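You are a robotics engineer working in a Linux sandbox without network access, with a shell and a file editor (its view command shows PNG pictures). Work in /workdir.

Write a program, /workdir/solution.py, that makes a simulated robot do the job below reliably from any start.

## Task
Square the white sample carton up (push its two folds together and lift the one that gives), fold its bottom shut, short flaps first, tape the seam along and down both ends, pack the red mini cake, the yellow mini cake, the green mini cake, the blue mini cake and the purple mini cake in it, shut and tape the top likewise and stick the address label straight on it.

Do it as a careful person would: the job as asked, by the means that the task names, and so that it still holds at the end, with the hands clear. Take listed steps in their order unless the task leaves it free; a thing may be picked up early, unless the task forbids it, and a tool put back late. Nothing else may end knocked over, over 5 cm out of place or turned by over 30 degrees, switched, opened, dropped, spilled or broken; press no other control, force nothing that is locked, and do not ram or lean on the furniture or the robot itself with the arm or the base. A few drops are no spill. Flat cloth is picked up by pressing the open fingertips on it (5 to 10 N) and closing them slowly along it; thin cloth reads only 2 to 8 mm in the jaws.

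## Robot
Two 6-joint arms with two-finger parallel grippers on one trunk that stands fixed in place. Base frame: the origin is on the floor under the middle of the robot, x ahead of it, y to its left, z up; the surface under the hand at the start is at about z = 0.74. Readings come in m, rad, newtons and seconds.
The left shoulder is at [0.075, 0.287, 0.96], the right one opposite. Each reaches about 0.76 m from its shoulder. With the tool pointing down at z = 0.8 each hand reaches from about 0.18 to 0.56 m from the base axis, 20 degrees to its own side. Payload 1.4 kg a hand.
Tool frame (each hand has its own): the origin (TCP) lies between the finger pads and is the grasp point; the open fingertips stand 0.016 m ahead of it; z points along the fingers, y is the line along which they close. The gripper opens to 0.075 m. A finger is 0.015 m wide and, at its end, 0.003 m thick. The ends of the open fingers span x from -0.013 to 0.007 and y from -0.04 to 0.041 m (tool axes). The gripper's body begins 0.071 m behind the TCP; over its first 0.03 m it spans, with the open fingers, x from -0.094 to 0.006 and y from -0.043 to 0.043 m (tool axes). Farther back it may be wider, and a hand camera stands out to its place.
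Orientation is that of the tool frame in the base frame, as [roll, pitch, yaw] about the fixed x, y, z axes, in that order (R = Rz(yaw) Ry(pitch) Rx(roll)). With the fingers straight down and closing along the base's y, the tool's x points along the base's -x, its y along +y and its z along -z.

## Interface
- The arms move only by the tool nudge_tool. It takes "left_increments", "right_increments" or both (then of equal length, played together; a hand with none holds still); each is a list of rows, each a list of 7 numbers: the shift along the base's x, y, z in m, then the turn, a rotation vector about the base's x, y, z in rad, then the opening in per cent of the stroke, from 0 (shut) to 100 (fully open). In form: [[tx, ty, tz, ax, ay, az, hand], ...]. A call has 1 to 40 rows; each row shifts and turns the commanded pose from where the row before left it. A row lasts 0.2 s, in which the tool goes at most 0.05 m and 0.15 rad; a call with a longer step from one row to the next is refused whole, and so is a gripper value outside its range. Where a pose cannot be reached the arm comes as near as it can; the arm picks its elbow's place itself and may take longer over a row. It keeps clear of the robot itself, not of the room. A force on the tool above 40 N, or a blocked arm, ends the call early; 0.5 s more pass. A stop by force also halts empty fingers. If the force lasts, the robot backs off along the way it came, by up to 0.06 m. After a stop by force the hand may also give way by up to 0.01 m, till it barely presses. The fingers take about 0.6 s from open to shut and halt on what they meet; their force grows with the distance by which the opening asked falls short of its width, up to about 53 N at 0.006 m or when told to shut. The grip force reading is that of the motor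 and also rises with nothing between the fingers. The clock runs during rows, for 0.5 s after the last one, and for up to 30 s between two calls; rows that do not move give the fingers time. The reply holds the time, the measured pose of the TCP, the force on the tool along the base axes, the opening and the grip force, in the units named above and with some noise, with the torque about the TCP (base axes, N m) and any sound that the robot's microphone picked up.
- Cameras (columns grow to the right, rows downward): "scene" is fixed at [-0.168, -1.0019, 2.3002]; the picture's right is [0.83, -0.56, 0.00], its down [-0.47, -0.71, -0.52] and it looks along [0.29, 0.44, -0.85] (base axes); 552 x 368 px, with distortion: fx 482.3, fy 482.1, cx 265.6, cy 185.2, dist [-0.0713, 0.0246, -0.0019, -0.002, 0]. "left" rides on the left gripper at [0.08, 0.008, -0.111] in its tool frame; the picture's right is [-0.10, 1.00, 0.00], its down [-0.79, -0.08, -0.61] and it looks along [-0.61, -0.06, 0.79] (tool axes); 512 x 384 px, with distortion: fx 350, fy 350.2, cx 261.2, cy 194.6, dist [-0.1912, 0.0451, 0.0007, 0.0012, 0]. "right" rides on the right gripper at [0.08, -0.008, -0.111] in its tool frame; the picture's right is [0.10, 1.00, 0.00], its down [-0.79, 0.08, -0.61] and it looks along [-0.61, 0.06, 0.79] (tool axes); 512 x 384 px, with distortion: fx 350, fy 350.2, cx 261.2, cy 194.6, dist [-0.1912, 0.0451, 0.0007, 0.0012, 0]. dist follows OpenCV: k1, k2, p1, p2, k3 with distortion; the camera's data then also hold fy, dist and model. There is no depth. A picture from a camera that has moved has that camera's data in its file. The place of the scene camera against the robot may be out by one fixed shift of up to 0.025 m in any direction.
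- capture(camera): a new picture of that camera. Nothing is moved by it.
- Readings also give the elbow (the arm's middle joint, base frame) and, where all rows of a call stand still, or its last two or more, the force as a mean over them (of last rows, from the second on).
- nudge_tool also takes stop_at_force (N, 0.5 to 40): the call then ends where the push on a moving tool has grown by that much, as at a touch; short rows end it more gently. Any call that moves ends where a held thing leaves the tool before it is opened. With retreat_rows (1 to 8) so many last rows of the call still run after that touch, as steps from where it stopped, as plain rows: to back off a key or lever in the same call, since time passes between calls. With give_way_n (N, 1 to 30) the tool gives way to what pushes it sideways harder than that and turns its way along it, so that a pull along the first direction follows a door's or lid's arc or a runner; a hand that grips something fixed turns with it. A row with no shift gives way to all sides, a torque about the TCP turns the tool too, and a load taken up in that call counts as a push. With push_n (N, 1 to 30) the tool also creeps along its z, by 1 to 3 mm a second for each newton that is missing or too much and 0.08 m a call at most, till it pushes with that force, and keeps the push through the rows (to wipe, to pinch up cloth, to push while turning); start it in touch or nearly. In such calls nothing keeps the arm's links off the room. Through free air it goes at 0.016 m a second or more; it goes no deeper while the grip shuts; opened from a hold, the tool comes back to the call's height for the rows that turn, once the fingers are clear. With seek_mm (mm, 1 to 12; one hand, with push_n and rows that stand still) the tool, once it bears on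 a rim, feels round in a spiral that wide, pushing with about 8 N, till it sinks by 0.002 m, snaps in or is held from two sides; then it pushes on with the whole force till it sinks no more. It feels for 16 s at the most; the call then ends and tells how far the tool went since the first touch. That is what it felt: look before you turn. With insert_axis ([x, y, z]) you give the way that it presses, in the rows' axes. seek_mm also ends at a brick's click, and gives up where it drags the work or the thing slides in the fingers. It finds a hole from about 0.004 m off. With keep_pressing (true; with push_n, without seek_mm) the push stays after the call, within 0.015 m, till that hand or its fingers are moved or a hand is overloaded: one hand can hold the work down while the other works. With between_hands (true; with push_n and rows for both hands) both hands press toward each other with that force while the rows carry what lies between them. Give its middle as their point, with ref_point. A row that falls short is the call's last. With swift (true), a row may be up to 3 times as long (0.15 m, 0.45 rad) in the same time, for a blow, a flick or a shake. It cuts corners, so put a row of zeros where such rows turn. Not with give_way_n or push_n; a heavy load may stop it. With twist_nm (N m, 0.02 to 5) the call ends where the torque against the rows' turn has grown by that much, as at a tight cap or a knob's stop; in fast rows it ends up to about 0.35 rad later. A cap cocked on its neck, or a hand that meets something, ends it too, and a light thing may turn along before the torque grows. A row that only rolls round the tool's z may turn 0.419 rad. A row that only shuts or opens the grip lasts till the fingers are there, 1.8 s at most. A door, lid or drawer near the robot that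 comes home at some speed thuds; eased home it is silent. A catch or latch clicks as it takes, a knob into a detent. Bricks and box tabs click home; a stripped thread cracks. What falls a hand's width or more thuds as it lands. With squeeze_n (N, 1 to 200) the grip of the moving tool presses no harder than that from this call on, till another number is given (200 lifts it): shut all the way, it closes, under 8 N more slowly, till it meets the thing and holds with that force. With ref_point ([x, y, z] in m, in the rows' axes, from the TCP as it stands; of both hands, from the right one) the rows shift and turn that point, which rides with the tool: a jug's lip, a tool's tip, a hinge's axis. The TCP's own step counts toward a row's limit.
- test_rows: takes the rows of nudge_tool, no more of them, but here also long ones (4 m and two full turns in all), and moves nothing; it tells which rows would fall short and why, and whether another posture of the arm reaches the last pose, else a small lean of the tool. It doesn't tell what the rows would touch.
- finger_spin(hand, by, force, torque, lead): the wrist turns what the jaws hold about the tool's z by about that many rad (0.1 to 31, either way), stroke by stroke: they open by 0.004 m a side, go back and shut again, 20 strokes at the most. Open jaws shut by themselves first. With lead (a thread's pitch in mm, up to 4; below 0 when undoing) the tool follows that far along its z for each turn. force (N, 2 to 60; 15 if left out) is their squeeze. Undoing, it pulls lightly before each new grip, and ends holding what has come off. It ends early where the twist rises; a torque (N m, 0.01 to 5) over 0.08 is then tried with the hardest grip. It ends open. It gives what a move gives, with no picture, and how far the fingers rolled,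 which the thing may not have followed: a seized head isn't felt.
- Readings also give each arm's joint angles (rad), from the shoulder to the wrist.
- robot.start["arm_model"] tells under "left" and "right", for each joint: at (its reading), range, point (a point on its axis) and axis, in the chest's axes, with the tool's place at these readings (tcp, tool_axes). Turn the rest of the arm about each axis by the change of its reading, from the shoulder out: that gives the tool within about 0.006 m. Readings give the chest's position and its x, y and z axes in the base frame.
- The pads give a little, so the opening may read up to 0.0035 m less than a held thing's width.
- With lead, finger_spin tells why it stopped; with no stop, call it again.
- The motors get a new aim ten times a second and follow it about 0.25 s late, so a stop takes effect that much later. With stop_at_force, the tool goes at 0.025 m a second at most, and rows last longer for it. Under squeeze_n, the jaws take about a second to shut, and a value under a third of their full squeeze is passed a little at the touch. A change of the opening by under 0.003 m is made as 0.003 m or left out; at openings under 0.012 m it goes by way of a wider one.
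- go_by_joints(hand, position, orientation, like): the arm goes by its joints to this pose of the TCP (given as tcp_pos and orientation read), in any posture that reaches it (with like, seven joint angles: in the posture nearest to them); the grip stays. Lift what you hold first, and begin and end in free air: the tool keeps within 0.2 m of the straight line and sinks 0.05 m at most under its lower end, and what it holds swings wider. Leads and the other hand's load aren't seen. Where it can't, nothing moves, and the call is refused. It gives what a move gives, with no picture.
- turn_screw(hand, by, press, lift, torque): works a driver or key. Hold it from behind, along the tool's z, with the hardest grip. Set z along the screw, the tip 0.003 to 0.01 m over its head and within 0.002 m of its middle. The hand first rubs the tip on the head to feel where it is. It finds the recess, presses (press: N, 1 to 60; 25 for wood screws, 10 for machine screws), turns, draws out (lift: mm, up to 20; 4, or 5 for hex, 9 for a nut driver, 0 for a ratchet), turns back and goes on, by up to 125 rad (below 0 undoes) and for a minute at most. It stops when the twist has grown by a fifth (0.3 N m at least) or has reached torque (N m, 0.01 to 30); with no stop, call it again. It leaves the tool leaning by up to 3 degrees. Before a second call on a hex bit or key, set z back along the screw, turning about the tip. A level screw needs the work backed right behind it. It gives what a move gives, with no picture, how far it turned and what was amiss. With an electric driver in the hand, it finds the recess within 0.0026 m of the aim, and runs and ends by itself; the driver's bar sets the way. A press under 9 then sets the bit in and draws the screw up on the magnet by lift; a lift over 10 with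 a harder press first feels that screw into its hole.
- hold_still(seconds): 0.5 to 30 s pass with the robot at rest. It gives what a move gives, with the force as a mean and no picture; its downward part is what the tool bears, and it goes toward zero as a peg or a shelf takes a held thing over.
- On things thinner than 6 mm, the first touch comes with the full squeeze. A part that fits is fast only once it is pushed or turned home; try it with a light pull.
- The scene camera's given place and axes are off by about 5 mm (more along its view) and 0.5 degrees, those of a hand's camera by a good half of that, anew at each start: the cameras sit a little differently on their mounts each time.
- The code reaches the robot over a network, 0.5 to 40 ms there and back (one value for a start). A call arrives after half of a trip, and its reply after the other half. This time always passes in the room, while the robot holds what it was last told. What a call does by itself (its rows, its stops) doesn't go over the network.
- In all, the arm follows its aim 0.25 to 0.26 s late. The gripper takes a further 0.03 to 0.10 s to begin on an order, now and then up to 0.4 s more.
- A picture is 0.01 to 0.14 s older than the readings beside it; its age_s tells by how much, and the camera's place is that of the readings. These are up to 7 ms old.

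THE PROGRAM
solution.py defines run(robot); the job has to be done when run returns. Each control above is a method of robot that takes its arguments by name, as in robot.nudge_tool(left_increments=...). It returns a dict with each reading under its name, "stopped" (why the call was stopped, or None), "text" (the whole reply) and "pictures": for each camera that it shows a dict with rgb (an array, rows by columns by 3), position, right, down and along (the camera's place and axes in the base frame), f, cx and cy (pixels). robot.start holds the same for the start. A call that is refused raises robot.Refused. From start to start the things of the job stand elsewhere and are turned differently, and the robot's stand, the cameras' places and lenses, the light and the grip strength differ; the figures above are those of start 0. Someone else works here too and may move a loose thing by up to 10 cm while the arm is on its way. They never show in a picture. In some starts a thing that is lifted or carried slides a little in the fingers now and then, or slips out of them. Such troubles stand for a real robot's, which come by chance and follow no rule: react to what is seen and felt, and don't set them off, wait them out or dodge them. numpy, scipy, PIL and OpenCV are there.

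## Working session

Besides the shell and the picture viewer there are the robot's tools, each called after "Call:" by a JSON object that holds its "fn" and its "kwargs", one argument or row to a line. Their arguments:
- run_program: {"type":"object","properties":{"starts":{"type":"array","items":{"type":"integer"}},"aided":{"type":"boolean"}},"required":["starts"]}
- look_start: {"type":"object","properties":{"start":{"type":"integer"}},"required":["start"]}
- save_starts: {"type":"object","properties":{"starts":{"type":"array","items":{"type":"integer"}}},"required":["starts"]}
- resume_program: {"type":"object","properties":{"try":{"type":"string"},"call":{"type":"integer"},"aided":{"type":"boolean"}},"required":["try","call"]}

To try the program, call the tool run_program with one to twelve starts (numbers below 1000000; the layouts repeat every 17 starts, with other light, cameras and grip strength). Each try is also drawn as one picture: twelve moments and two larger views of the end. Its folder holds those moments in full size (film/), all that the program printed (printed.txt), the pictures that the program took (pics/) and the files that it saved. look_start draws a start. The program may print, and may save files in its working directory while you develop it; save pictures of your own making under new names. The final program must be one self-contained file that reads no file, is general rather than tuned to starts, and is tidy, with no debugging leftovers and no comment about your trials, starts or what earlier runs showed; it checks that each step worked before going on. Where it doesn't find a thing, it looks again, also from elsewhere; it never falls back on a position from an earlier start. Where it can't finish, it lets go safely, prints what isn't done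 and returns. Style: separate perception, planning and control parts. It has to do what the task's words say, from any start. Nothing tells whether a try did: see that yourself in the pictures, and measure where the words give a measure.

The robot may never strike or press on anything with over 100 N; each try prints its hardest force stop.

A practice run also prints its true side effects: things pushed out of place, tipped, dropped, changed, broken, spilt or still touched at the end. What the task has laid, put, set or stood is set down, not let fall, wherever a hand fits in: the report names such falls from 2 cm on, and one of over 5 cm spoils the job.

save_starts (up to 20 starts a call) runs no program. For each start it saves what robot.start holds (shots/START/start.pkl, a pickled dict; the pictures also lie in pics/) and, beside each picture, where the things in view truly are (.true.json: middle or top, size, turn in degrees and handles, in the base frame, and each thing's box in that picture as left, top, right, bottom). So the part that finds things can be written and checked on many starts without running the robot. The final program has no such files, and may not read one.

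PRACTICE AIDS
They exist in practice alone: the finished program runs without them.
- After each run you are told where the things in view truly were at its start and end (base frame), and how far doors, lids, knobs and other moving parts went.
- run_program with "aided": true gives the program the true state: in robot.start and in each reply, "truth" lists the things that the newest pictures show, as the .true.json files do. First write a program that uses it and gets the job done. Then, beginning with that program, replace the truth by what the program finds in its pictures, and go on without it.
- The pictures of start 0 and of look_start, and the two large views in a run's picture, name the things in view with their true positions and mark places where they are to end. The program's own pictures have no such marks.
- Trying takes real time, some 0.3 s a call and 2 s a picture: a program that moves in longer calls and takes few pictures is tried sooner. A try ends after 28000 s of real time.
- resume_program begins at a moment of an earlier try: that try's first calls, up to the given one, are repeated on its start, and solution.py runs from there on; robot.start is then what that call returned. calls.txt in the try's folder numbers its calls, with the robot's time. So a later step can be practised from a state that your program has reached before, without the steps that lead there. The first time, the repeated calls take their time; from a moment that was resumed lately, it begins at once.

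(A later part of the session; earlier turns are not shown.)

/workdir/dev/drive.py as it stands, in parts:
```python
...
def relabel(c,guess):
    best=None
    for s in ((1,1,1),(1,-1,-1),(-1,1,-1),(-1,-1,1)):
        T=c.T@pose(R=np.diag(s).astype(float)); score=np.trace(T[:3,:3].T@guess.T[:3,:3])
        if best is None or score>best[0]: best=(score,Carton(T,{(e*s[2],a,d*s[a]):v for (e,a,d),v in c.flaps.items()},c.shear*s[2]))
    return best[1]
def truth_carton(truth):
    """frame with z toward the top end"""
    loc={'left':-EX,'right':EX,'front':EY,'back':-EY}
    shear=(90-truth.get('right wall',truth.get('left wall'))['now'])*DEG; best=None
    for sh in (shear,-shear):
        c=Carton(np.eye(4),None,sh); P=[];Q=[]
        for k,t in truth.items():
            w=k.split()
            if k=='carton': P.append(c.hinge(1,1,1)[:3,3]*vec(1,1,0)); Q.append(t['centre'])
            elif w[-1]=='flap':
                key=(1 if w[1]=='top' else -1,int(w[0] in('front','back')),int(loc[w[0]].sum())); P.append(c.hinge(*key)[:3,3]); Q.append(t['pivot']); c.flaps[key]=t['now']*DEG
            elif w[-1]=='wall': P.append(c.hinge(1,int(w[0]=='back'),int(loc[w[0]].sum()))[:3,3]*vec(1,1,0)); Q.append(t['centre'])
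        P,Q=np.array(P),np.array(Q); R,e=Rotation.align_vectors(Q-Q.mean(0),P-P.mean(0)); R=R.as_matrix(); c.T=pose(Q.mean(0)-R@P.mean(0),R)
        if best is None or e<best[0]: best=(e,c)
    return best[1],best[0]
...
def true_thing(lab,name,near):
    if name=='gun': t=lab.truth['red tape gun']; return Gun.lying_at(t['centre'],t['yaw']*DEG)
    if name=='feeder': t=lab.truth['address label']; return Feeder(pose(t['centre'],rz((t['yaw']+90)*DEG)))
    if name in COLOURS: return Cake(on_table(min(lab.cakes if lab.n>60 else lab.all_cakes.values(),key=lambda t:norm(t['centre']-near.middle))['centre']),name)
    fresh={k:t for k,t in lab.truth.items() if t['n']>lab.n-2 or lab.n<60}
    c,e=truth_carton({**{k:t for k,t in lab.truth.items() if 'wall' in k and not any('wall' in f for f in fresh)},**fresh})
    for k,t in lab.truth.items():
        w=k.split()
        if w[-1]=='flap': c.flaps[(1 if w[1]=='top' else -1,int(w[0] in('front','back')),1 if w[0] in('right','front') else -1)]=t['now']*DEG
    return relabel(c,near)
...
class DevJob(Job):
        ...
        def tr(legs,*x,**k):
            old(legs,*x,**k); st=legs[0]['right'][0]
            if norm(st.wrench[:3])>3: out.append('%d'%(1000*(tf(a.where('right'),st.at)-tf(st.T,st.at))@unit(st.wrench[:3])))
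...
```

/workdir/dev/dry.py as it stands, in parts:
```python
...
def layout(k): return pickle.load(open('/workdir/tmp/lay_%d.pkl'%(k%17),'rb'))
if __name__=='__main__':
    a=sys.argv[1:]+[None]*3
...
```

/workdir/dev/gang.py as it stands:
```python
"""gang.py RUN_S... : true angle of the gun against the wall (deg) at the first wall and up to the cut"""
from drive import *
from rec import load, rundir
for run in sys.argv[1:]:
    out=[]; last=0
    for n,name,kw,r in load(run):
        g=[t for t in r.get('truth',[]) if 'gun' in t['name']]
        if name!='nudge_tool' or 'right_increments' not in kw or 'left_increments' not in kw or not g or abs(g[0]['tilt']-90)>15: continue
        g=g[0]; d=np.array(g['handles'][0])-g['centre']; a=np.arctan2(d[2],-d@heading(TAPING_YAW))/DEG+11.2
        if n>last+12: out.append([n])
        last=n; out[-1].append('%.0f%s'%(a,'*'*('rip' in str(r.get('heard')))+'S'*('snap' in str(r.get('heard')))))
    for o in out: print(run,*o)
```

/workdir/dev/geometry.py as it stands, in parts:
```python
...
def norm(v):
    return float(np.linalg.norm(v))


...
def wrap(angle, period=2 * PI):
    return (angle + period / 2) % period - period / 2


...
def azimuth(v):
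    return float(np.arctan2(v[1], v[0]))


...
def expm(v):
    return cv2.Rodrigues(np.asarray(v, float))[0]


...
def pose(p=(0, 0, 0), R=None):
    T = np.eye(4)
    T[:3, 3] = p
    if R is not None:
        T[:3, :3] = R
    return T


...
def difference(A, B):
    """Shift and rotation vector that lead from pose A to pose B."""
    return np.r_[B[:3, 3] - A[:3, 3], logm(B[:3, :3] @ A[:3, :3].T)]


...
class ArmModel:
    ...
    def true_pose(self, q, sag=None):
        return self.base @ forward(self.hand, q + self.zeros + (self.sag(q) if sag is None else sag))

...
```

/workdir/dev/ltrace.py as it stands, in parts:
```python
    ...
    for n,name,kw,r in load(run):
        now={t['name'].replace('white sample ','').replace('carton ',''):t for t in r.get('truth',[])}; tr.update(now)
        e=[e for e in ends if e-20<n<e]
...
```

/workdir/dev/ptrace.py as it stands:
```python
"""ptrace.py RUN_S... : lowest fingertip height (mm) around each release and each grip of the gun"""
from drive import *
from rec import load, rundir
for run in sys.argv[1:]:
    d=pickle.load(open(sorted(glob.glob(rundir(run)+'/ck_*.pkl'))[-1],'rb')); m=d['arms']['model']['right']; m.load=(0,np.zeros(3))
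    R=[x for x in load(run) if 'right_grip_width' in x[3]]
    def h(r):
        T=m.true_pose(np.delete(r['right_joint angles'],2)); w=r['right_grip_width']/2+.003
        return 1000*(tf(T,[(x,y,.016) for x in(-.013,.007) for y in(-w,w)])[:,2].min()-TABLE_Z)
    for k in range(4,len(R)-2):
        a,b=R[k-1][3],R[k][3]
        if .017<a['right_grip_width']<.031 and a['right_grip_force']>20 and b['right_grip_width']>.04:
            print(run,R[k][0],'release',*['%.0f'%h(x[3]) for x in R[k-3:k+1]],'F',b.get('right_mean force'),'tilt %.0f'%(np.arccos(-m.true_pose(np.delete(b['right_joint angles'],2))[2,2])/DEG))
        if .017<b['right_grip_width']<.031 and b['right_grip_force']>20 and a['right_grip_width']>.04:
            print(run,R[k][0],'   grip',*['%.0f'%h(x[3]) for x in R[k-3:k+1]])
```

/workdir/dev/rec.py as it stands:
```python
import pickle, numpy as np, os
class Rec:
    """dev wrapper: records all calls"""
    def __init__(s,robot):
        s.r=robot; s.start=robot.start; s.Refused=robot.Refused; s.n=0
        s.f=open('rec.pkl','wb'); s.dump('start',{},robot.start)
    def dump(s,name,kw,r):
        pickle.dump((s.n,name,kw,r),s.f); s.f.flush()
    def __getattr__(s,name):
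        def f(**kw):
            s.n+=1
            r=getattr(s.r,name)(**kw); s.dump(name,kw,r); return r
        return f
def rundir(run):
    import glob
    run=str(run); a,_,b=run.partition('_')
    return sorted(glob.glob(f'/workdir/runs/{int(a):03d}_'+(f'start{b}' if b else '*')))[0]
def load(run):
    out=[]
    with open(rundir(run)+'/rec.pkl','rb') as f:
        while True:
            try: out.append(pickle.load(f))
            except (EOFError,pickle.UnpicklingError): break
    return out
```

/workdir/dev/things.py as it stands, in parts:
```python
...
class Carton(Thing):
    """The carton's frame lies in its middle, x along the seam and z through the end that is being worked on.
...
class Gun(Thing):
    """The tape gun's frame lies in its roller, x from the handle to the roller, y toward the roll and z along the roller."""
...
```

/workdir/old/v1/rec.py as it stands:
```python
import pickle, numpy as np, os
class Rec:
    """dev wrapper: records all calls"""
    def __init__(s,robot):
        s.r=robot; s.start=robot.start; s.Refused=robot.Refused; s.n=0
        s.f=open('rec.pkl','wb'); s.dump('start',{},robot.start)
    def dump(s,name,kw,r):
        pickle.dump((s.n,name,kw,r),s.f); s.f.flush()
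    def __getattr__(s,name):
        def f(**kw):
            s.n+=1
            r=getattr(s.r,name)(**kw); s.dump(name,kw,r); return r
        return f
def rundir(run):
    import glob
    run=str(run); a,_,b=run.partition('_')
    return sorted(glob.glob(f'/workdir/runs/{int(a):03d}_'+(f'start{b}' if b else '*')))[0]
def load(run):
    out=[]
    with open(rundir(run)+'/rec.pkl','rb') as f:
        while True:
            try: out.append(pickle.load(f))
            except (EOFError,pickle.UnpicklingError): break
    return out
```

```bash
cd /workdir/dev; export OMP_NUM_THREADS=1 OPENBLAS_NUM_THREADS=1; for s in 147 149; do grep "^TEXT\|TROUBLE\|^TAPE\|snap\|BEYOND\|MOVED\|MISFIT\|^DONE\|hold_long" ../runs/078_start$s/log.txt | cut -c1-200; done; ./py gang.py 78_147 78_149; ./py glean.py 78_147 78_149; ./py ptrace.py 78_147 78_149 | grep release
```

```text
MISFIT 0.33
DONE 51 survey t=42 real=94 cpu=39
DONE 134 upend t=235 real=362 cpu=61
SEE 267 hold_long_flaps at [ 0.449 -0.216  0.877] yaw -52.2 z[0. 0. 1.] shear -1.3 LRNF 90 90 90 90 / 0 0 0 0 off -5 2 0.4 like 0.95 ERR -4 7 0.5 z0 sh-1.2 fl 0 0 -0 0
TEXT 282 heard: rip
TEXT 283 heard: rip
TEXT 288 heard: rip
TEXT 289 heard: rip
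TEXT 290 heard: rip
TEXT 294 heard: rip, rip
TEXT 295 heard: rip
TEXT 296 heard: rip
TEXT 297 heard: snap
HEARD 297 snap
BEYOND -1 -1 -1 5 5 6 4 5 5 38
TROUBLE 297 the tape gun has lost touch with the carton < close:292 tape:79 tape:329 roll:315 confirm:21
TAPE 1.00 0.015 0.015 False
SEE 333 hold_long_flaps at [ 0.447 -0.218  0.877] yaw -52.6 z[0. 0. 1.] shear -1.3 LRNF 90 90 90 90 / 0 0 0 0 off -3 5 -0.0 like 0.80 ERR -5 4 0.4 z0 sh-1.1 fl 0 0 -0 -0
TEXT 348 heard: rip
TEXT 349 heard: rip
TEXT 354 heard: rip
TEXT 355 heard: rip
TEXT 356 heard: rip
TEXT 360 heard: rip, rip
TEXT 361 heard: rip
TEXT 362 heard: rip
TEXT 364 heard: snap
HEARD 364 snap
BEYOND -1 -1 0 5 5 6 3 5 3 18
TROUBLE 364 the tape has torn < close:292 tape:79 tape:329 roll:316 confirm:21
TAPE 1.00 0.015 0.015 False
SEE 399 hold_long_flaps at [ 0.451 -0.218  0.877] yaw -54.1 z[0. 0. 1.] shear -1.3 LRNF 90 90 90 90 / 0 0 0 0 off -2 3 -1.1 like 0.80 ERR -4 2 -1.1 z0 sh-1.1 fl 0 0 -0 -0
TEXT 415 heard: rip
TEXT 416 heard: rip
TEXT 417 heard: rip
TEXT 421 heard: rip
TEXT 422 heard: rip
TEXT 423 heard: rip
TEXT 427 heard: rip
TEXT 428 heard: rip, rip
TEXT 429 heard: rip
TEXT 435 heard: rip
TEXT 436 heard: rip
TEXT 438 heard: rip
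TEXT 440 heard: snap
HEARD 440 snap
BEYOND 0 0 1 5 5 6 4 5 4 2 10 9 9 10 10 9
TAPE 1.00 0.048 0.048 True
DONE 458 bottom t=808 real=1450 cpu=109
DONE 505 turn t=919 real=1605 cpu=134
DONE 531 red t=967 real=1673 cpu=139
DONE 556 yellow t=1013 real=1735 cpu=145
DONE 584 green t=1060 real=1793 cpu=150
DONE 626 blue t=1130 real=1870 cpu=156
DONE 652 purple t=1176 real=1920 cpu=162
SEE 758 hold_long_flaps at [ 0.45  -0.219  0.792] yaw -53.0 z[0. 0. 1.] shear 0.0 LRNF 90 90 90 90 / 90 90 90 90 off 0 3 0.4 like 0.94 ERR -1 3 0.0 z-0 sh-0.2 fl 0 0 -0 -0
TEXT 775 heard: rip
TEXT 776 heard: rip
TEXT 781 heard: rip
TEXT 782 heard: rip
TEXT 783 heard: rip
TEXT 787 heard: rip
TEXT 788 heard: rip, rip
TEXT 789 heard: rip
TEXT 795 heard: rip
TEXT 797 heard: rip
TEXT 800 heard: snap
HEARD 800 snap
BEYOND 1 0 2 3 3 4 3 5 4 3 6 6 6 7 7 7
TAPE 1.00 0.048 0.048 True
DONE 818 top t=1472 real=2495 cpu=185
DONE 858 label t=1548 real=2614 cpu=188
MISFIT 0.29
DONE 51 survey t=43 real=97 cpu=41
DONE 125 upend t=211 real=329 cpu=65
SEE 245 hold_long_flaps at [ 0.441 -0.217  0.877] yaw -58.6 z[0. 0. 1.] shear 0.0 LRNF 90 90 90 90 / 0 0 0 0 off -1 2 -1.9 like 0.94 ERR -8 2 -2.3 z0 sh-0.8 fl 0 0 -0 -0
TEXT 261 stopped in row 6 (right hand): the held thing left the tool; the commanded pose is now the measured one
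BEYOND
TROUBLE 261 an arm was stopped: stopped in row 6 (right hand): the held thing left the tool; the commanded pose is now the measured one < close:292 tape:79 tape:322 take_gun:235 lift:86 lift:183 go:13
TEXT 267 left hand out of reach, approached as far as the arm can: row 4 (row 4: the arm is stretched; short by 0.017 m and 0.0 rad)
SEE 306 hold_long_flaps at [ 0.452 -0.224  0.877] yaw -54.5 z[0. 0. 1.] shear -2.7 LRNF 90 90 90 90 / 0 0 0 0 off 0 4 -0.8 like 0.96 ERR -9 2 -2.2 z0 sh-2.9 fl 0 0 -0 0
TEXT 321 heard: rip
TEXT 322 heard: rip
TEXT 323 heard: rip
TEXT 327 heard: rip
TEXT 328 heard: rip
TEXT 329 heard: rip
TEXT 333 heard: rip
TEXT 334 heard: rip, rip
TEXT 336 heard: rip
TEXT 347 heard: snap
HEARD 347 snap
BEYOND -1 -1 0 3 4 3 3 3 1 1 3 3 2 2 2 4 2
TAPE 1.00 0.015 0.015 False
TROUBLE 368 the tape does not run along the seam and down both ends < close:293 confirm:21
TAPE 1.00 0.015 0.015 False
SEE 400 hold_long_flaps at [ 0.452 -0.22   0.877] yaw -51.9 z[0. 0. 1.] shear -2.7 LRNF 90 90 90 90 / 0 0 0 0 off 1 8 1.5 like 0.83 ERR -8 7 0.7 z0 sh-2.5 fl 0 0 -0 -0
TEXT 417 heard: rip
TEXT 418 heard: rip
TEXT 422 heard: rip
TEXT 424 heard: rip
TEXT 425 heard: rip
TEXT 429 heard: rip, rip
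TEXT 430 heard: rip
TEXT 431 heard: rip
TEXT 432 heard: rip
TEXT 437 heard: rip
TEXT 440 heard: rip
TEXT 442 heard: snap
HEARD 442 snap
BEYOND -4 -4 -4 1 1 1 1 1 0 0 4 4 3 4 5 6
TAPE 1.00 0.048 0.018 False
TROUBLE 463 the tape does not run along the seam and down both ends < close:293 confirm:21
TAPE 1.00 0.048 0.048 True
DONE 482 bottom t=818 real=1354 cpu=113
DONE 528 turn t=923 real=1516 cpu=138
DONE 554 red t=972 real=1580 cpu=145
DONE 581 yellow t=1021 real=1648 cpu=150
DONE 623 green t=1095 real=1742 cpu=156
DONE 666 blue t=1165 real=1822 cpu=162
DONE 692 purple t=1211 real=1873 cpu=168
SEE 794 hold_long_flaps at [ 0.451 -0.217  0.792] yaw -52.6 z[0. 0. 1.] shear -1.3 LRNF 90 90 90 90 / 90 90 90 90 off -2 3 -0.0 like 0.95 ERR -9 1 -1.2 z-0 sh-1.5 fl 0 0 -0 1
TEXT 811 heard: rip, snap, rip
HEARD 811 rip, snap, rip
BEYOND 0
TROUBLE 811 the tape has torn < close:292 tape:79 tape:325 roll:316 confirm:21
TEXT 814 heard: snap
HEARD 814 snap
SEE 841 hold_long_flaps at [ 0.451 -0.214  0.792] yaw -53.0 z[0. 0. 1.] shear -1.3 LRNF 90 90 90 90 / 90 90 90 90 off -1 3 0.4 like 0.93 ERR -9 4 -1.4 z0 sh-1.1 fl 0 0 -0 1
TEXT 858 heard: rip
TEXT 859 heard: rip
TEXT 864 heard: rip
TEXT 865 heard: rip
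TEXT 866 heard: rip, rip
TEXT 870 heard: rip
TEXT 871 heard: rip
TEXT 872 heard: rip
TEXT 873 heard: rip
TEXT 878 heard: rip
TEXT 884 heard: snap
HEARD 884 snap
BEYOND -1 -1 0 1 1 1 1 0 0 0 0 0 0 0 1 1 0
TAPE 1.00 0.021 0.015 False
TROUBLE 905 the tape does not run along the seam and down both ends < close:293 confirm:21
TAPE 1.01 0.021 0.015 False
SEE 936 hold_long_flaps at [ 0.452 -0.217  0.792] yaw -51.9 z[0. 0. 1.] shear -1.3 LRNF 90 90 90 90 / 90 90 90 90 off 1 -1 -0.0 like 0.75 ERR -8 1 -0.2 z0 sh-1.1 fl 0 0 -0 -0
TEXT 953 heard: rip
TEXT 954 heard: rip
TEXT 959 heard: rip
TEXT 960 heard: rip
TEXT 961 heard: rip, rip
TEXT 965 heard: rip
TEXT 966 heard: rip
TEXT 967 heard: rip
TEXT 968 heard: rip
TEXT 973 heard: rip
TEXT 976 heard: rip
TEXT 978 heard: snap
HEARD 978 snap
BEYOND 1 1 2 3 3 3 3 3 1 1 0 0 -1 -1 0 0
TAPE 1.00 0.048 0.048 True
DONE 996 top t=1726 real=3013 cpu=205
DONE 1037 label t=1801 real=3174 cpu=207
78_147 279 116 117 116 115* 115* 115 110 106 103 98* 92* 87* 81* 76* 67* 58S
78_147 345 116 117 116 115* 115* 115 110 106 103 99* 92* 87* 82* 76* 66* 59 47S
78_147 412 121 122 122 121* 120* 116* 110 106 103 99* 92* 88* 81* 76* 67* 56 48 43 37 32 30* 29* 29 29* 41 49S 44
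78_147 772 121 122 122 121* 121* 117 111 106 103 98* 92* 87* 82* 76* 67* 57 47 42 37 32 31* 30 30* 30 42 50S 44
78_149 318 120 120 119 119* 119* 114* 108 105 101 97* 89* 84* 80* 74* 64 54* 44 41 36 30 29 29 29 29 40 48 54S 42
78_149 414 115 115 114 114* 113* 113 108 105 101* 97 89* 84* 79* 74* 64* 54* 46 42 36 31 29* 29 29 30* 41 49S 42
78_149 808 120 120 120 119*S
78_149 855 120 120 119 119* 117* 113 109 104 101 96* 89* 83* 78* 72* 63* 53* 46 41 36 32 30* 29 29 30 41 49 55S 42
78_149 950 120 120 120 119* 119* 114 109 105 101 97* 89* 84* 79* 74* 64* 54* 45 41 36 32 30* 30 30 30* 41 49S 42
78_147	279	2/-0/2*	1/0/1*	0/1/5*	2/0/6*	1/0/6*	2/0/6*	2/0/7*	3/0/6*
78_147	345	-1/-0/2*	0/-0/2*	-6/0/5*	0/0/6*	-6/1/7*	0/-0/7*	0/-0/7*	0/-0/6*
78_147	412	-7/0/4*	-6/-0/1*	-9/1/6*	-3/0/5*	-7/1/6*	-1/0/7*	0/0/7*	1/0/6*	-5/-2/-1*	-4/-2/-1*	0/-3/0*
78_147	772	-1/-0/1*	0/0/1*	-4/0/3*	3/0/4*	-1/0/5*	0/0/5*	1/0/6*	3/0/4*	-5/-1/-3*	-3/0/-2	1/-1/-1
78_149	318	8/-2/3*	10/-2/3*	5/-1/5*	11/-2/5*	10/-2/4*	12/-2/4*	14/-2/4*	14/-2/1	17/-0/-2	18/-0/-2	21/-0/-2
78_149	414	11/-2/1*	12/-2/1*	10/-2/3	10/-2/3*	11/-3/3*	10/-3/2*	9/-3/1*	10/-3/0*	4/1/-2*	8/2/-3	10/1/-4*
78_149	808	10/-2/1*
78_149	855	13/-3/3*	13/-3/1*	9/-2/2*	10/-2/3*	14/-3/3*	14/-3/2*	14/-3/2*	13/-2/0*	14/1/-4*	18/1/-3	18/1/-3
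78_149	950	13/-3/4*	12/-2/3*	10/-2/4*	13/-2/5*	14/-3/5*	14/-3/4*	14/-3/4*	15/-3/2*	10/2/-2*	12/2/-2	15/2/-1*
78_147 150 release 34 20 5 2 F [0.22, 0.17, -0.98] tilt 40
78_147 304 release 29 20 4 6 F [2.23, -2.57, -0.68] tilt 12
78_147 372 release 32 18 6 5 F [1.07, -1.62, -1.21] tilt 12
78_147 449 release 31 21 4 2 F [2.66, -3.58, -1.3] tilt 12
78_147 809 release 30 19 4 2 F [-0.36, 0.41, -0.87] tilt 12
78_147 875 release 34 23 4 9 F [-4.62, 7.08, 0.09] tilt 40
78_149 141 release 28 23 5 7 F [0.43, -0.98, -0.16] tilt 40
78_149 356 release 27 19 4 5 F [-2.09, 3.3, 0.11] tilt 12
78_149 451 release 27 22 -1 -1 F [-1.7, 2.81, 0.65] tilt 12
78_149 818 release 29 18 4 -2 F [4.82, -5.65, -1.55] tilt 12
78_149 893 release 26 18 4 3 F [1.7, -2.53, -0.54] tilt 12
78_149 987 release 26 18 1 0 F [-0.88, 1.09, -0.28] tilt 12
78_149 1054 release 28 21 4 3 F [1.9, -2.5, 0.05] tilt 40
```

```bash
cd /workdir/dev; export OMP_NUM_THREADS=1 OPENBLAS_NUM_THREADS=1; cat > gtrue.py <<'EOF'
"""gtrue.py RUN_S A B: roller in the true carton's frame: true | by the arm model ; carton pose"""
from drive import *
from rec import load, rundir
from scipy.optimize import least_squares
H=vec(-.2352,.032,0)
def true_gun(G,g):
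    P=lambda x: G@pose(Gun.MIDDLE+x[:3],expm(x[3:]))@pose(-Gun.MIDDLE)
    def res(x):
        T=P(x)
        return np.r_[(tf(T,Gun.MIDDLE)-g['centre'])/.0004,(tf(T,H)-g['handles'][0])/.0004,(np.arccos(T[2,2])/DEG-g['tilt'])/.3,
            wrap(azimuth(T[:3,0])/DEG-g['yaw'],180)*min(1,norm(T[:2,0])*1.5)/.4,x[3:]/DEG/3]
    return P(least_squares(res,np.zeros(6),x_scale=.01).x)
if __name__=='__main__':
    run,a,b=sys.argv[1],int(sys.argv[2]),int(sys.argv[3])
    d=pickle.load(open(sorted(glob.glob(rundir(run)+'/ck_*.pkl'))[-1],'rb')); m=d['arms']['model']['right']; m.load=(Gun.MASS,tf(inv(TAPING_GRIP),Gun.CENTRE)); tr={}
    sees=sorted((int(f.split('see_')[1].split('_')[0]),f) for f in glob.glob(rundir(run)+'/see_*_carton.pkl')); est=pickle.load(open([f for n,f in sees if n<=a][-1],'rb'))['things']['carton']
    f=lambda v:' '.join('%4d'%round(1000*x) for x in v)
    for n,name,kw,r in load(run):
        now={t['name'].replace('white sample ','').replace('carton ',''):t for t in r.get('truth',[])}; tr.update(now)
        g=now.get('red tape gun')
        if not a<=n<=b or not g: continue
        c=relabel(truth_carton({**{k:t for k,t in tr.items() if k=='left wall' and not any(f in now for f in('left wall','right wall'))},**now})[0],Carton(pose(R=rz(-1))))
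        G=m.true_pose(np.delete(r['right_joint angles'],2))@inv(TAPING_GRIP); T=true_gun(G,g)
        print(n,'true',f((inv(c.T)@T)[:3,3]),'| believed',f((inv(est.T)@G)[:3,3]),'| gun err',f(c.T[:3,:3].T@(T-G)[:3,3]),'| carton err',f(c.T[:3,:3].T@(c.T-est.T)[:3,3]),'%.1f'%(difference(est.T,c.T)[5]/DEG),r.get('heard') or '')
EOF
./py gtrue.py 78_147 279 297; echo; ./py gtrue.py 78_149 806 815; echo;  ./py gtrue.py 78_149 855 884; grep -n "^END\|^TOP\|^LENGTH" things.py
```

```text
279 true  160    3   16 | believed  170   -1   12 | gun err   -2    0    4 | carton err    8   -2    0 -0.6 
280 true  139    1    2 | believed  147   -1   -2 | gun err   -1   -2    4 | carton err    8   -2    0 -0.6 
281 true  135    3    4 | believed  143    0    1 | gun err    0    0    3 | carton err    8   -2    0 -0.6 
282 true  135    2    5 | believed  137   -1    3 | gun err    5    0    2 | carton err    8   -2    0 -0.6 rip
283 true  135    1   22 | believed  137   -2   21 | gun err    5   -1    1 | carton err    8   -2    0 -0.6 rip
284 true  134    2   42 | believed  137   -1   39 | gun err    4    0    2 | carton err    8   -2    0 -0.6 
285 true  134    7   49 | believed  141    4   46 | gun err    1    0    2 | carton err    8   -2    0 -0.6 
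286 true  124    4   71 | believed  132    2   67 | gun err    0   -1    4 | carton err    8   -2    0 -0.6 
287 true  105    2   68 | believed  113   -1   65 | gun err    0    1    2 | carton err    8   -2    0 -0.6 
288 true  104    0   65 | believed  112   -4   59 | gun err    0    1    5 | carton err    8   -2    0 -0.6 rip
289 true   69    2   65 | believed   76   -1   58 | gun err    0    1    6 | carton err    8   -2    0 -0.6 rip
290 true   25    1   64 | believed   31   -5   58 | gun err    2    4    6 | carton err    8   -2    0 -0.6 rip
291 true   25    1   64 | believed   31   -5   58 | gun err    1    4    6 | carton err    8   -2    0 -0.6 
292 true   25    1   64 | believed   30   -5   58 | gun err    3    4    6 | carton err    8   -2    0 -0.6 
293 true   24    0   64 | believed   30   -5   58 | gun err    2    3    6 | carton err    8   -2    0 -0.6 
294 true  -23    2   64 | believed  -17   -4   58 | gun err    2    4    6 | carton err    8   -2    0 -0.6 rip, rip
295 true  -71    2   64 | believed  -64   -5   56 | gun err    0    6    7 | carton err    8   -2    0 -0.6 rip
296 true -108    3   64 | believed  -98   -3   57 | gun err   -3    5    6 | carton err    8   -2    0 -0.6 rip
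297 true -137  -20   27 | believed -125  -23   25 | gun err   -4    3    3 | carton err    8   -2    0 -0.6 snap

806 true  423  -66   15 | believed  423  -63   16 | gun err    8   12   -1 | carton err    7    6    0 1.2 
807 true  159    9   13 | believed  167    0    9 | gun err   -1   18    5 | carton err    7    6    0 1.2 
808 true  159    9   13 | believed  167    0    9 | gun err   -1   18    5 | carton err    7    6    0 1.2 
809 true  140    6   -3 | believed  147   -1   -5 | gun err    0   17    2 | carton err    7    6    0 1.2 
810 true  135    7    1 | believed  141   -1    0 | gun err    0   17    2 | carton err    7    6    0 1.0 
811 true  135   10    5 | believed  136    0    5 | gun err    5   19    1 | carton err    7    6    0 1.0 rip, snap, rip
Traceback (most recent call last):
  File "/workdir/dev/gtrue.py", line 23, in <module>
    G=m.true_pose(np.delete(r['right_joint angles'],2))@inv(TAPING_GRIP); T=true_gun(G,g)
                            ~^^^^^^^^^^^^^^^^^^^^^^
KeyError: 'right_joint angles'

855 true  162   11   16 | believed  171    0   10 | gun err    0   19    6 | carton err    8    4    0 1.3 
856 true  139   11   -2 | believed  147    0   -5 | gun err    0   19    3 | carton err    8    4    0 1.3 
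857 true  136   11    2 | believed  143    0    0 | gun err    1   18    2 | carton err    8    4    0 1.3 
858 true  134   13    6 | believed  137    0    3 | gun err    5   20    3 | carton err    8    4    0 1.3 rip
859 true  135   13   23 | believed  137    0   22 | gun err    6   20    1 | carton err    8    4    0 1.3 rip
860 true  135   15   45 | believed  136    2   44 | gun err    7   21    1 | carton err    8    4    0 1.3 
861 true  135   12   43 | believed  139    1   43 | gun err    4   18    0 | carton err    8    4    0 1.3 
862 true  128   13   68 | believed  134    1   68 | gun err    2   19    0 | carton err    8    4    0 1.3 
863 true  107    9   66 | believed  113   -3   67 | gun err    2   19   -1 | carton err    8    4    0 1.3 
864 true  107    9   65 | believed  111   -4   63 | gun err    4   19    2 | carton err    8    4    0 1.3 rip
865 true   81   10   65 | believed   83    0   62 | gun err    6   17    3 | carton err    8    4    0 1.3 rip
866 true   34   14   65 | believed   34   -3   62 | gun err    9   21    3 | carton err    8    4    0 1.3 rip, rip
867 true   34   14   65 | believed   34   -3   63 | gun err    9   21    2 | carton err    8    4    0 1.3 
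868 true   34   14   65 | believed   34   -3   63 | gun err    9   21    2 | carton err    8    4    0 1.3 
869 true   33   13   65 | believed   33   -3   62 | gun err    8   21    3 | carton err    8    4    0 1.3 
870 true  -20   14   65 | believed  -20   -5   63 | gun err    9   22    2 | carton err    8    4    0 1.3 rip
871 true  -54   14   65 | believed  -57   -5   63 | gun err   11   23    2 | carton err    8    4    0 1.3 rip
872 true  -92   13   64 | believed  -96   -5   64 | gun err   12   20    0 | carton err    8    4    0 1.3 rip
873 true -111   13   64 | believed -115   -4   65 | gun err   12   19   -1 | carton err    8    4    0 1.3 rip
874 true -130   23   58 | believed -128    6   63 | gun err    7   18   -5 | carton err    8    4    0 1.4 
875 true -150   18   53 | believed -149    2   59 | gun err    7   17   -5 | carton err    8    4    0 1.4 
876 true -142   19   44 | believed -144    2   47 | gun err   10   17   -3 | carton err    8    4    0 1.4 
877 true -138   19   34 | believed -139    1   38 | gun err    9   18   -4 | carton err    8    4    0 1.4 
878 true -138   14   34 | believed -135   -5   38 | gun err    6   20   -4 | carton err    8    4    0 1.4 rip
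879 true -136   18   24 | believed -136   -3   26 | gun err    7   22   -3 | carton err    8    4    0 1.4 
880 true -136   19   12 | believed -135   -1   14 | gun err    8   21   -2 | carton err    8    4    0 1.4 
881 true -137   18    3 | believed -136   -1    6 | gun err    7   20   -3 | carton err    8    4    0 1.4 
882 true -137   22    2 | believed -134    2    7 | gun err    5   21   -4 | carton err    8    4    0 1.4 
883 true -138   22    1 | believed -134    3    6 | gun err    4   20   -5 | carton err    8    4    0 1.4 
884 true -140   21    3 | believed -135    2    8 | gun err    3   20   -5 | carton err    8    4    0 1.4 snap
7:LENGTH, WIDTH, HEIGHT, FLAP, CARD = 0.2435, 0.1735, 0.101, 0.086, 0.0035
9:END, TOP, FLOOR = (LENGTH + CARD) / 2, (HEIGHT + CARD) / 2, (CARD - SHORT_HEIGHT) / 2
```

```bash
cd /workdir/dev; cat finders.py; cat pv.py
```

```text
from things import *


# =====================================================================================
# Perception: finding the things
# =====================================================================================
COLOURS = ("red", "yellow", "green", "blue", "purple")
HUES = {"red": (0, 14, 0.5), "brown": (30, 9, 0.56), "yellow": (47, 9, 0.56), "green": (100, 32, 0.3),
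        "blue": (225, 18, 0.52), "purple": (302, 26, 0.33), "wood": (35, 14, 0.18)}
WOOD = vec(0.96, 0.85, 0.72)
SOUGHT = {"gun": Gun.lying_at((0, 0), 0), "carton": lying_carton((0, 0), -PI / 2, FLAT), "feeder": Feeder(on_table((0, 0), 0, Feeder.HEIGHT)),
          **{colour: Cake(on_table((0, 0)), colour) for colour in COLOURS}}


class Palette:
    """What white looks like to a hand's camera, and which of its pixels the open gripper covers."""

    def __init__(self, views):
        grid = plane_grid(on_table((0, 0)), (0.3, 0.7), (-0.8, 0.4), 0.01)
        rgb = np.concatenate([view.sample(view.rgb, view.project(grid)).reshape(-1, 3) for view in views]) + 1.0
        r, g, b = np.log(rgb).T
        self.white = np.median(rgb[(rgb[:, 0] > 100) & (np.abs(r - b - 0.32) < 0.17) & (2 * g > r + b)], 0) / WOOD
        value = np.sort([(view.rgb / self.white).max(2) for view in views], 0)
        dark = cv2.morphologyEx(((value[-2] < 0.5) & (value[-4] < 0.4)).astype(np.uint8), cv2.MORPH_CLOSE, np.ones((15, 15)))
        self.gripper = cv2.dilate(dark, np.ones((9, 9))) > 0


class Evidence:
    """What the pixels of a view say about colours and edges. Dark pixels on the spheres (of the other arm) say nothing."""

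    def __init__(self, view, palette, spheres=None, on_wood=None):
        self.view, self.maps = view, {}
        self.rgb = cv2.GaussianBlur((view.rgb / palette.white).astype(np.float32), (0, 0), 0.7)
        height, width = self.rgb.shape[:2]
        pixels = np.mgrid[1.5:height:4, 1.5:width:4][::-1].transpose(1, 2, 0)
        rays = view.rays(pixels.reshape(-1, 2))
        rays /= np.linalg.norm(rays, axis=1)[:, None]

        def as_image(values):
            return cv2.resize(values.reshape(pixels.shape[:2]).astype(np.float32), (width, height))

        hidden = palette.gripper
        if spheres is not None:
            centres, radii = spheres[0][0] - view.eye, spheres[1] + 0.008
            behind = (rays @ centres.T > np.sqrt(np.maximum((centres ** 2).sum(1) - radii ** 2, 0))).any(1)
            hidden = hidden | (cv2.dilate(as_image(behind) * (self.rgb.max(2) < 0.5), np.ones((9, 9))) > 0)
        self.known = np.pad(~hidden[3:-3, 3:-3], 3).astype(np.float32)
        ground = view.eye + rays * ((TABLE_Z - view.eye[2]) / np.minimum(rays[:, 2:], -1e-6))
        self.on_wood = 1.0 if on_wood is None else as_image(on_wood(ground))

    def colour(self, name):
        """An image that is 1 where the view speaks for this colour and -1 where it speaks against it."""
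        if name not in self.maps:
            hue, saturation, value = cv2.split(cv2.cvtColor(self.rgb, cv2.COLOR_RGB2HSV))
            if name == "white":
                pale = saturation < 0.18
                verdict = np.where(pale, 0.15 + 0.85 * self.on_wood, np.minimum(self.colour("brown"), 0)) * (value > 0.28)
            elif name == "black":
                verdict = np.where((value < 0.45) & (saturation * value < 0.15), 1, -1)
            else:
                middle, spread, least = HUES[name]
                verdict = np.where((np.abs(wrap(hue - middle, 360)) < spread) & (saturation > least) & (saturation * value > 0.07), 1, -1)
            self.maps[name] = (verdict * self.known).astype(np.float32)
        return self.maps[name]

    def shades(self, blur):
        """Brightness, warmth and greenness, blurred."""
        if blur not in self.maps:
            mixture = np.array([[0.3, 0.4, 0.3], [1.5, 0, -1.5], [-0.75, 1.5, -0.75]], np.float32)
            self.maps[blur] = cv2.GaussianBlur(cv2.transform(np.log(self.rgb + 0.08), mixture), (0, 0), blur)
        return self.maps[blur]

    def colour_at(self, name, points):
        """The verdicts on a colour at points given by (row, column, xyz)."""
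        return self.view.sample(self.colour(name), self.view.project(points))

    def edges_at(self, pieces, blur):
        """How clearly pieces of edge, given by (row, column, end, xyz), show; below 0 where they do not."""
        ends = self.view.project(pieces).astype(np.float32)
        first, along = ends[:, :, 0], ends[:, :, 1] - ends[:, :, 0]
        across = along[..., ::-1] * np.float32([1, -1]) * (blur / (np.linalg.norm(along, axis=-1, keepdims=True) + 1e-6))
        spots = [first + part * along for part in (0.15, 0.5, 0.85)]
        steps = np.array([self.view.sample(self.shades(blur), uv + across) - self.view.sample(self.shades(blur), uv - across) for uv in spots])
        contrast = np.maximum(np.linalg.norm(steps.mean(0), axis=-1) - 0.7 * np.sqrt(steps.var(0).sum(-1)), 0)
        return (contrast / (contrast + 0.12) - 0.2) * self.view.sample(self.known, spots[0]) * self.view.sample(self.known, spots[2])


class Outline:
    """Spots on the faces and pieces of the edges of a thing that can be seen from an eye."""
    EDGE_WIDTH = 0.04

    def __init__(self, thing, eye, solids=None, count=26):
        solids = solids or thing.solids()
        step = 2 * thing.SIZE / count
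        screen = pose(thing.middle, frame(thing.middle - eye, x=(0.31, 0.53, 0.17)))
        rays = plane_grid(screen, (-thing.SIZE, thing.SIZE), (-thing.SIZE, thing.SIZE), step).reshape(-1, 3) - eye
        pieces = np.concatenate([solid.edges() for solid in solids])
        reach = np.array([solid.hit(eye, np.r_[rays, pieces.mean(1) - eye]) for solid in solids])
        nearest, colours = reach.min(0), np.array([solid.colour for solid in solids])[reach[:, :len(rays)].argmin(0)]
        self.pieces, nearest = pieces[nearest[len(rays):] > 0.998], nearest[:len(rays)]
        self.spots = {colour: eye + rays[chosen] * nearest[chosen, None] for colour in set(colours)
                      for chosen in [(colours == colour) & np.isfinite(nearest)] if chosen.any()}
        self.area = step ** 2
        ends = (self.pieces - eye) @ screen[:3, :3]
        ends = ends[..., :2] / ends[..., 2:]
        length = np.linalg.norm(ends[:, 1] - ends[:, 0], axis=1) + 1e-9
        along, offset = (ends[:, 1] - ends[:, 0]) / length[:, None], ends.mean(1)[:, None] - ends.mean(1)
        overlap = ((along @ along.T) ** 8 * np.exp(-((offset * along[:, ::-1] * (1, -1)).sum(2) / 0.012) ** 2)
                   * np.maximum(1 - np.abs((offset * along).sum(2)) / length, 0))
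        self.edge_areas = self.EDGE_WIDTH * np.minimum(length * norm(thing.middle - eye), 0.04) / np.maximum(overlap.sum(1), 1)

    def agreement(self, evidence, moves, blur=None):
        """For each of the moves, the area (m2) of the thing that the evidence then speaks for; with a blur, edges count too."""
        def after(points):
            return (points.reshape(-1, 3) @ moves[:, :3, :3].transpose(0, 2, 1) + moves[:, None, :3, 3]).reshape(len(moves), *points.shape)

        total = self.area * sum(evidence.colour_at(colour, after(spots)).sum(1) for colour, spots in self.spots.items())
        if blur and len(self.pieces):
            total = total + evidence.edges_at(after(self.pieces), blur) @ self.edge_areas
        return total


def slides(about, xs, ys, angles):
    """All moves along the table by these shifts and turns."""
    x, y, angle = (values.ravel() for values in np.meshgrid(xs, ys, angles))
    moves = np.tile(np.eye(4), (len(x), 1, 1))
    moves[:, :3, :3] = turns(2, angle)
    moves[:, :3, 3] = about - moves[:, :3, :3] @ about + np.c_[x, y, 0 * x]
    return moves


def around(reach, step):
    return np.arange(-round(reach / step), round(reach / step) + 1) * step


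def agreement(thing, evidences, blur, moves=np.eye(4)[None]):
    solids = thing.solids()
    return sum(Outline(thing, evidence.view.eye, solids).agreement(evidence, moves, blur) for evidence in evidences)


def nudged(thing, evidences, step, blur):
    """The thing slid to the nearest place where it agrees best with the pictures."""
    for _ in range(3):
        steps = around(2 * step, step)
        moves = slides(thing.middle, steps, steps, steps / (0.6 * thing.SIZE) if thing.TURN else [0])
        last, thing = thing, thing.moved_to(moves[agreement(thing, evidences, blur, moves).argmax()] @ thing.T)
        if separation(last, thing) < 1.9 * step:
            break
    return thing


def rough_places(thing, evidences, reach, turn, count, eye=None, free=None):
    """The likeliest distinct places of a thing, by colours alone, within a reach (x, y) and a turn of where it is thought to be."""
    step = 0.008 + 0.04 * thing.SIZE
    moves = slides(thing.middle, around(reach[0], step), around(reach[1], step), around(turn, step / (0.6 * thing.SIZE)))
    if free:
        moves = moves[free((moves @ np.r_[thing.middle, 1])[:, :3])]
    scores = np.zeros(len(moves))
    for evidence in evidences:
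        outline = Outline(thing, evidence.view.eye if eye is None else eye, count=18)
        shown = np.flatnonzero(evidence.view.shows(evidence.view.project((moves @ np.r_[thing.middle, 1])[:, :3]), -80))
        for chosen in np.array_split(shown, len(shown) // 2000 + 1) if len(shown) else ():
            scores[chosen] += outline.agreement(evidence, moves[chosen])
    marks, places = np.concatenate([moves @ np.r_[thing.middle + 0.5 * thing.SIZE * side * EX, 1] for side in (-1, 1)], 1), []
    for _ in range(count):
        places.append(thing.moved_to(moves[scores.argmax()] @ thing.T))
        scores[np.linalg.norm(marks - marks[scores.argmax()], axis=1) < 3 * step] = -9
    return places


def likeness(thing, evidences, shown=0.6):
    """The share of a thing's surface that has its colours, of what the pictures show; that counts as no less than `shown` of one view."""
    spots = [(evidence, colour, points[None]) for evidence in evidences for colour, points in Outline(thing, evidence.view.eye).spots.items()]
    fitting = np.concatenate([evidence.colour_at(colour, points)[0] > 0 for evidence, colour, points in spots])
    visible = sum(evidence.view.sample(evidence.known, evidence.view.project(points)).sum() for evidence, _, points in spots)
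    return fitting.sum() / max(visible, shown * len(fitting) / len(evidences))


def find(thing, evidences, reach=0.12, turn=35 * DEG, shown=0.6):
    """A rigid thing near where it is thought to be, or None."""
    found = rough_places(thing, evidences, (reach, reach), min(turn, thing.TURN), 2)
    for step, blur in ((0.004, 3), (0.001, 1.2)):
        found = [nudged(thing, evidences, step, blur) for thing in found]
    thing = max(found, key=lambda thing: agreement(thing, evidences, 1.2))
    return thing if likeness(thing, evidences, shown) > 0.6 else None


def reshaped(carton, expected, evidences, reach, turn, step, blur):
    """The carton with the shear and the flap angles, within a reach of its own, that agree best with the pictures."""
    def worth(variant):
        surprise = sum(abs(variant.flaps[key] - expected.flaps[key]) for key in variant.flaps) + abs(variant.shear - expected.shear)
        return agreement(variant, evidences, blur) - 0.002 * surprise

    if carton.shut:
        return nudged(carton.closed(), evidences, step, blur)
    shears = np.unique(np.minimum(carton.shear + around(reach / 2.5, turn / 1.5), FLAT))
    carton = max((nudged(carton.sheared(shear), evidences, step, blur) for shear in shears), key=worth)
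    for key in () if carton.shear > 60 * DEG else LONG_FLAPS + SHORT_FLAPS:
        angles = np.unique(np.clip(carton.flaps[key] + around(reach, turn), -60 * DEG, (80 if key in LONG_FLAPS else 104) * DEG))
        carton = max((carton.folded({key: angle}) for angle in angles), key=worth)
    return nudged(carton, evidences, step, blur)


def find_carton(guesses, evidences):
    """The carton, starting from guesses of its state; the first is the likeliest."""
    results = []
    for guess in guesses:
        found = [nudged(carton, evidences, 0.006, 4) for carton in [guess] + rough_places(guess, evidences, (0.13, 0.13), 35 * DEG, 2)]
        carton = max(found, key=lambda carton: agreement(carton, evidences, 4))
        for reach, turn, step, blur in ((48, 8, 0.004, 3), (32, 4, 0.002, 2), (4, 2, 0.001, 1.3)):
            carton = reshaped(carton, guess, evidences, reach * DEG, turn * DEG, step, blur)
        results.append(carton)
    return max(results, key=lambda carton: agreement(carton, evidences, 1.3) + 0.005 * (carton is results[0])
               + 0.05 * carton.shut * taped_share(carton, evidences, -0.115, 0.115))


def find_border(evidences, T, reach, turn, half_length, inner, outer):
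    """The frame, near T, of a straight border on the table with one colour (name, sign) behind it and another before it."""
    moves = T @ slides(vec(0, 0, 0), around(reach[0], 0.005), around(reach[1], 0.02), around(turn, 0.004 / half_length))
    band = np.array([(x, y, 0, 1) for x in (0.003, 0.012, 0.03) for y in np.linspace(-half_length, half_length, 14)])
    scores = 0
    for (colour, sign), side in ((inner, 1), (outer, -1)):
        points = ((band * (side, 1, 1, 1)) @ moves.transpose(0, 2, 1))[..., :3]
        scores = scores + sign * np.tanh(sum(evidence.colour_at(colour, points) for evidence in evidences) / 2).sum(1)
    return moves[scores.argmax()]


def showing(evidences, point):
    return [evidence for evidence in evidences if evidence.view.shows(evidence.view.project(point), -30)]


def has_left(thing, evidence):
    """Whether bare wood shows where a thing is thought to be."""
    spots = Outline(thing, evidence.view.eye).spots
    return np.concatenate([(evidence.colour_at("wood", points[None]) > 0) & (evidence.colour_at(colour, points[None]) < 0)
                           for colour, points in spots.items()], 1).mean() > 0.6


def has_moved(thing, evidences):
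    """Whether the pictures speak clearly for another place of a large thing than the one where it is thought to be."""
    found = find(thing, evidences, shown=0.2) or thing
    return separation(found, thing) > 0.025 and agreement(found, evidences, 3) > 1.1 * agreement(nudged(thing, evidences, 0.002, 3), evidences, 3)


def find_moved(things, evidences):
    """Those of the named things that have left their places and show elsewhere."""
    moved_things = {}
    for name, thing in things.items():
        views = [evidence for evidence in evidences if has_left(thing, evidence)]
        found = find(thing, views, shown=0.8) if views else None
        if found and separation(found, thing) > 0.02:
            moved_things[name] = found
    return moved_things


def stays(thing, evidences):
    """Whether what little the pictures show of a thing is where it is thought to be."""
    return likeness(thing, evidences, 0.05) > 0.6


def find_anywhere(thing, evidences, bench, others):
    """A rigid thing anywhere on the bench beside the other things, from views of the whole table, or None."""
    def free(points):
        return np.all([np.abs(bench.inside(points) - 0.3) < 0.3] + [block.distance(points) > 0 for other in others for block in other.blocks()], 0)

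    thing = thing.moved_to(shifted(thing.T, np.r_[vec(0.48, -0.2) - thing.middle[:2], 0]))
    places = rough_places(thing, evidences, (0.32, 0.68), thing.TURN, 3, thing.middle + 2 * EZ, free)
    found = [find(place, showing(evidences, place.middle), 0.02, 10 * DEG) for place in places if showing(evidences, place.middle)]
    return max(filter(None, found), key=lambda thing: agreement(thing, showing(evidences, thing.middle), 1.2), default=None)


def find_things(evidences):
    """Whatever views of the whole table show of the things as they are laid out for the job."""
    bench = Bench(find_border(evidences, on_table((0.28, -0.2)), (0.2, 0), 16 * DEG, 0.55, ("wood", 1), ("wood", -1)))
    board = Board(find_border(evidences, bench.T @ pose((0.52, 0, 0)), (0.08, 0.22), 12 * DEG, 0.2, ("white", 1), ("wood", 1)))
    things = {"bench": bench, "board": board}
    for name, thing in SOUGHT.items():
        thing = find_anywhere(thing, evidences, bench, things.values())
        if thing:
            things[name] = thing
    return things


def share(colour, evidences, T, x_range, y_range):
    """The share of a rectangle in the xy plane of T that has the colour, in the view from its z side that shows most of that.
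    Up to half of the rectangle may be hidden."""
    grid = plane_grid(T, x_range, y_range, 0.003)
    return max([(evidence.colour_at(colour, grid) > 0).mean() / max(evidence.view.sample(evidence.known, evidence.view.project(grid)).mean(), 0.5)
                for evidence in evidences if unit(evidence.view.eye - T[:3, 3]) @ T[:3, 2] > 0.2], default=0)


def holds(carton, colour, evidences):
    """Whether the top of a cake shows inside the open carton."""
    return share(colour, evidences, carton.T @ pose((FLOOR + 0.035) * EZ), (-0.115, 0.115), (-0.08, 0.08)) > 0.015


def taped_share(carton, evidences, first, last):
    """The share of the seam between two places along it on which tape shows."""
    return share("brown", evidences, carton.T @ pose(TOP * EZ), (first, last), (-0.007, 0.008))


def taped_depth(carton, evidences, side):
    """How far the tape reaches down an end wall."""
    wall = carton.T @ pose((side * END, 0, TOP), frame(side * EX, x=-EZ))
    depths = np.arange(0.015, 0.05, 0.003)
    return next((depth for depth in depths if share("brown", evidences, wall, (depth, depth + 0.001), (-0.05, 0.05)) < 0.25), depths[-1])
"""perception evaluation helpers"""
from drive import *
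import finders as F
def surveys(): return sorted(glob.glob('/workdir/runs/067*/see_052*'))+sorted(glob.glob('/workdir/runs/045*/see_052*'))
@functools.lru_cache(None)
def pal(start):
    d=pickle.load(open(sorted(glob.glob('/workdir/runs/*_start%d/see_0*_things.pkl'%start))[-1],'rb'))
    return {h:Palette([v for v in d['views'] if v.hand==h]) for h in SIDE},d['true']['bench']
def sample(f):
    f=f if f[0]=='/' else sorted(glob.glob('/workdir/runs/'+f))[-1]
    d=pickle.load(open(f,'rb')); P,b=pal(int(f.split('_start')[1].split('/')[0])); A=dict(zip(SIDE,d.get('arms',(None,None))))
    d['ev']=[Evidence(v,P[v.hand],A[OTHER[v.hand]],(lambda p:np.abs(b.inside(p)-.25)<.25) if d['kind']=='carton' else None) for v in d['views'] if v.hand]; return d
def overlay(e,things,cols=((0,255,0),(0,0,255),(255,0,0)),sc=1.):
    im=e.view.rgb[...,::-1].copy(); im[e.known==0,0]=110; im=cv2.resize(im,None,fx=sc,fy=sc,interpolation=cv2.INTER_AREA if sc<1 else cv2.INTER_CUBIC)
    for t,c in zip(things,itertools.cycle(cols)):
        if t is None: continue
        for a,b in (e.view.project(Outline(t,e.view.eye).pieces)+.5)*sc-.5:
            if min(a.min(),b.min())>-300: cv2.line(im,tuple(((.8*a+.2*b)*16).astype(int).tolist()),tuple(((.2*a+.8*b)*16).astype(int).tolist()),c,1,cv2.LINE_AA,4)
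    return im
def sheet(ims,cols):
    ims=list(ims)
    while len(ims)%cols: ims.append(ims[0]*0)
    cv2.imwrite('/workdir/tmp/m.png',np.vstack([np.hstack(ims[i:i+cols]) for i in range(0,len(ims),cols)]))
```

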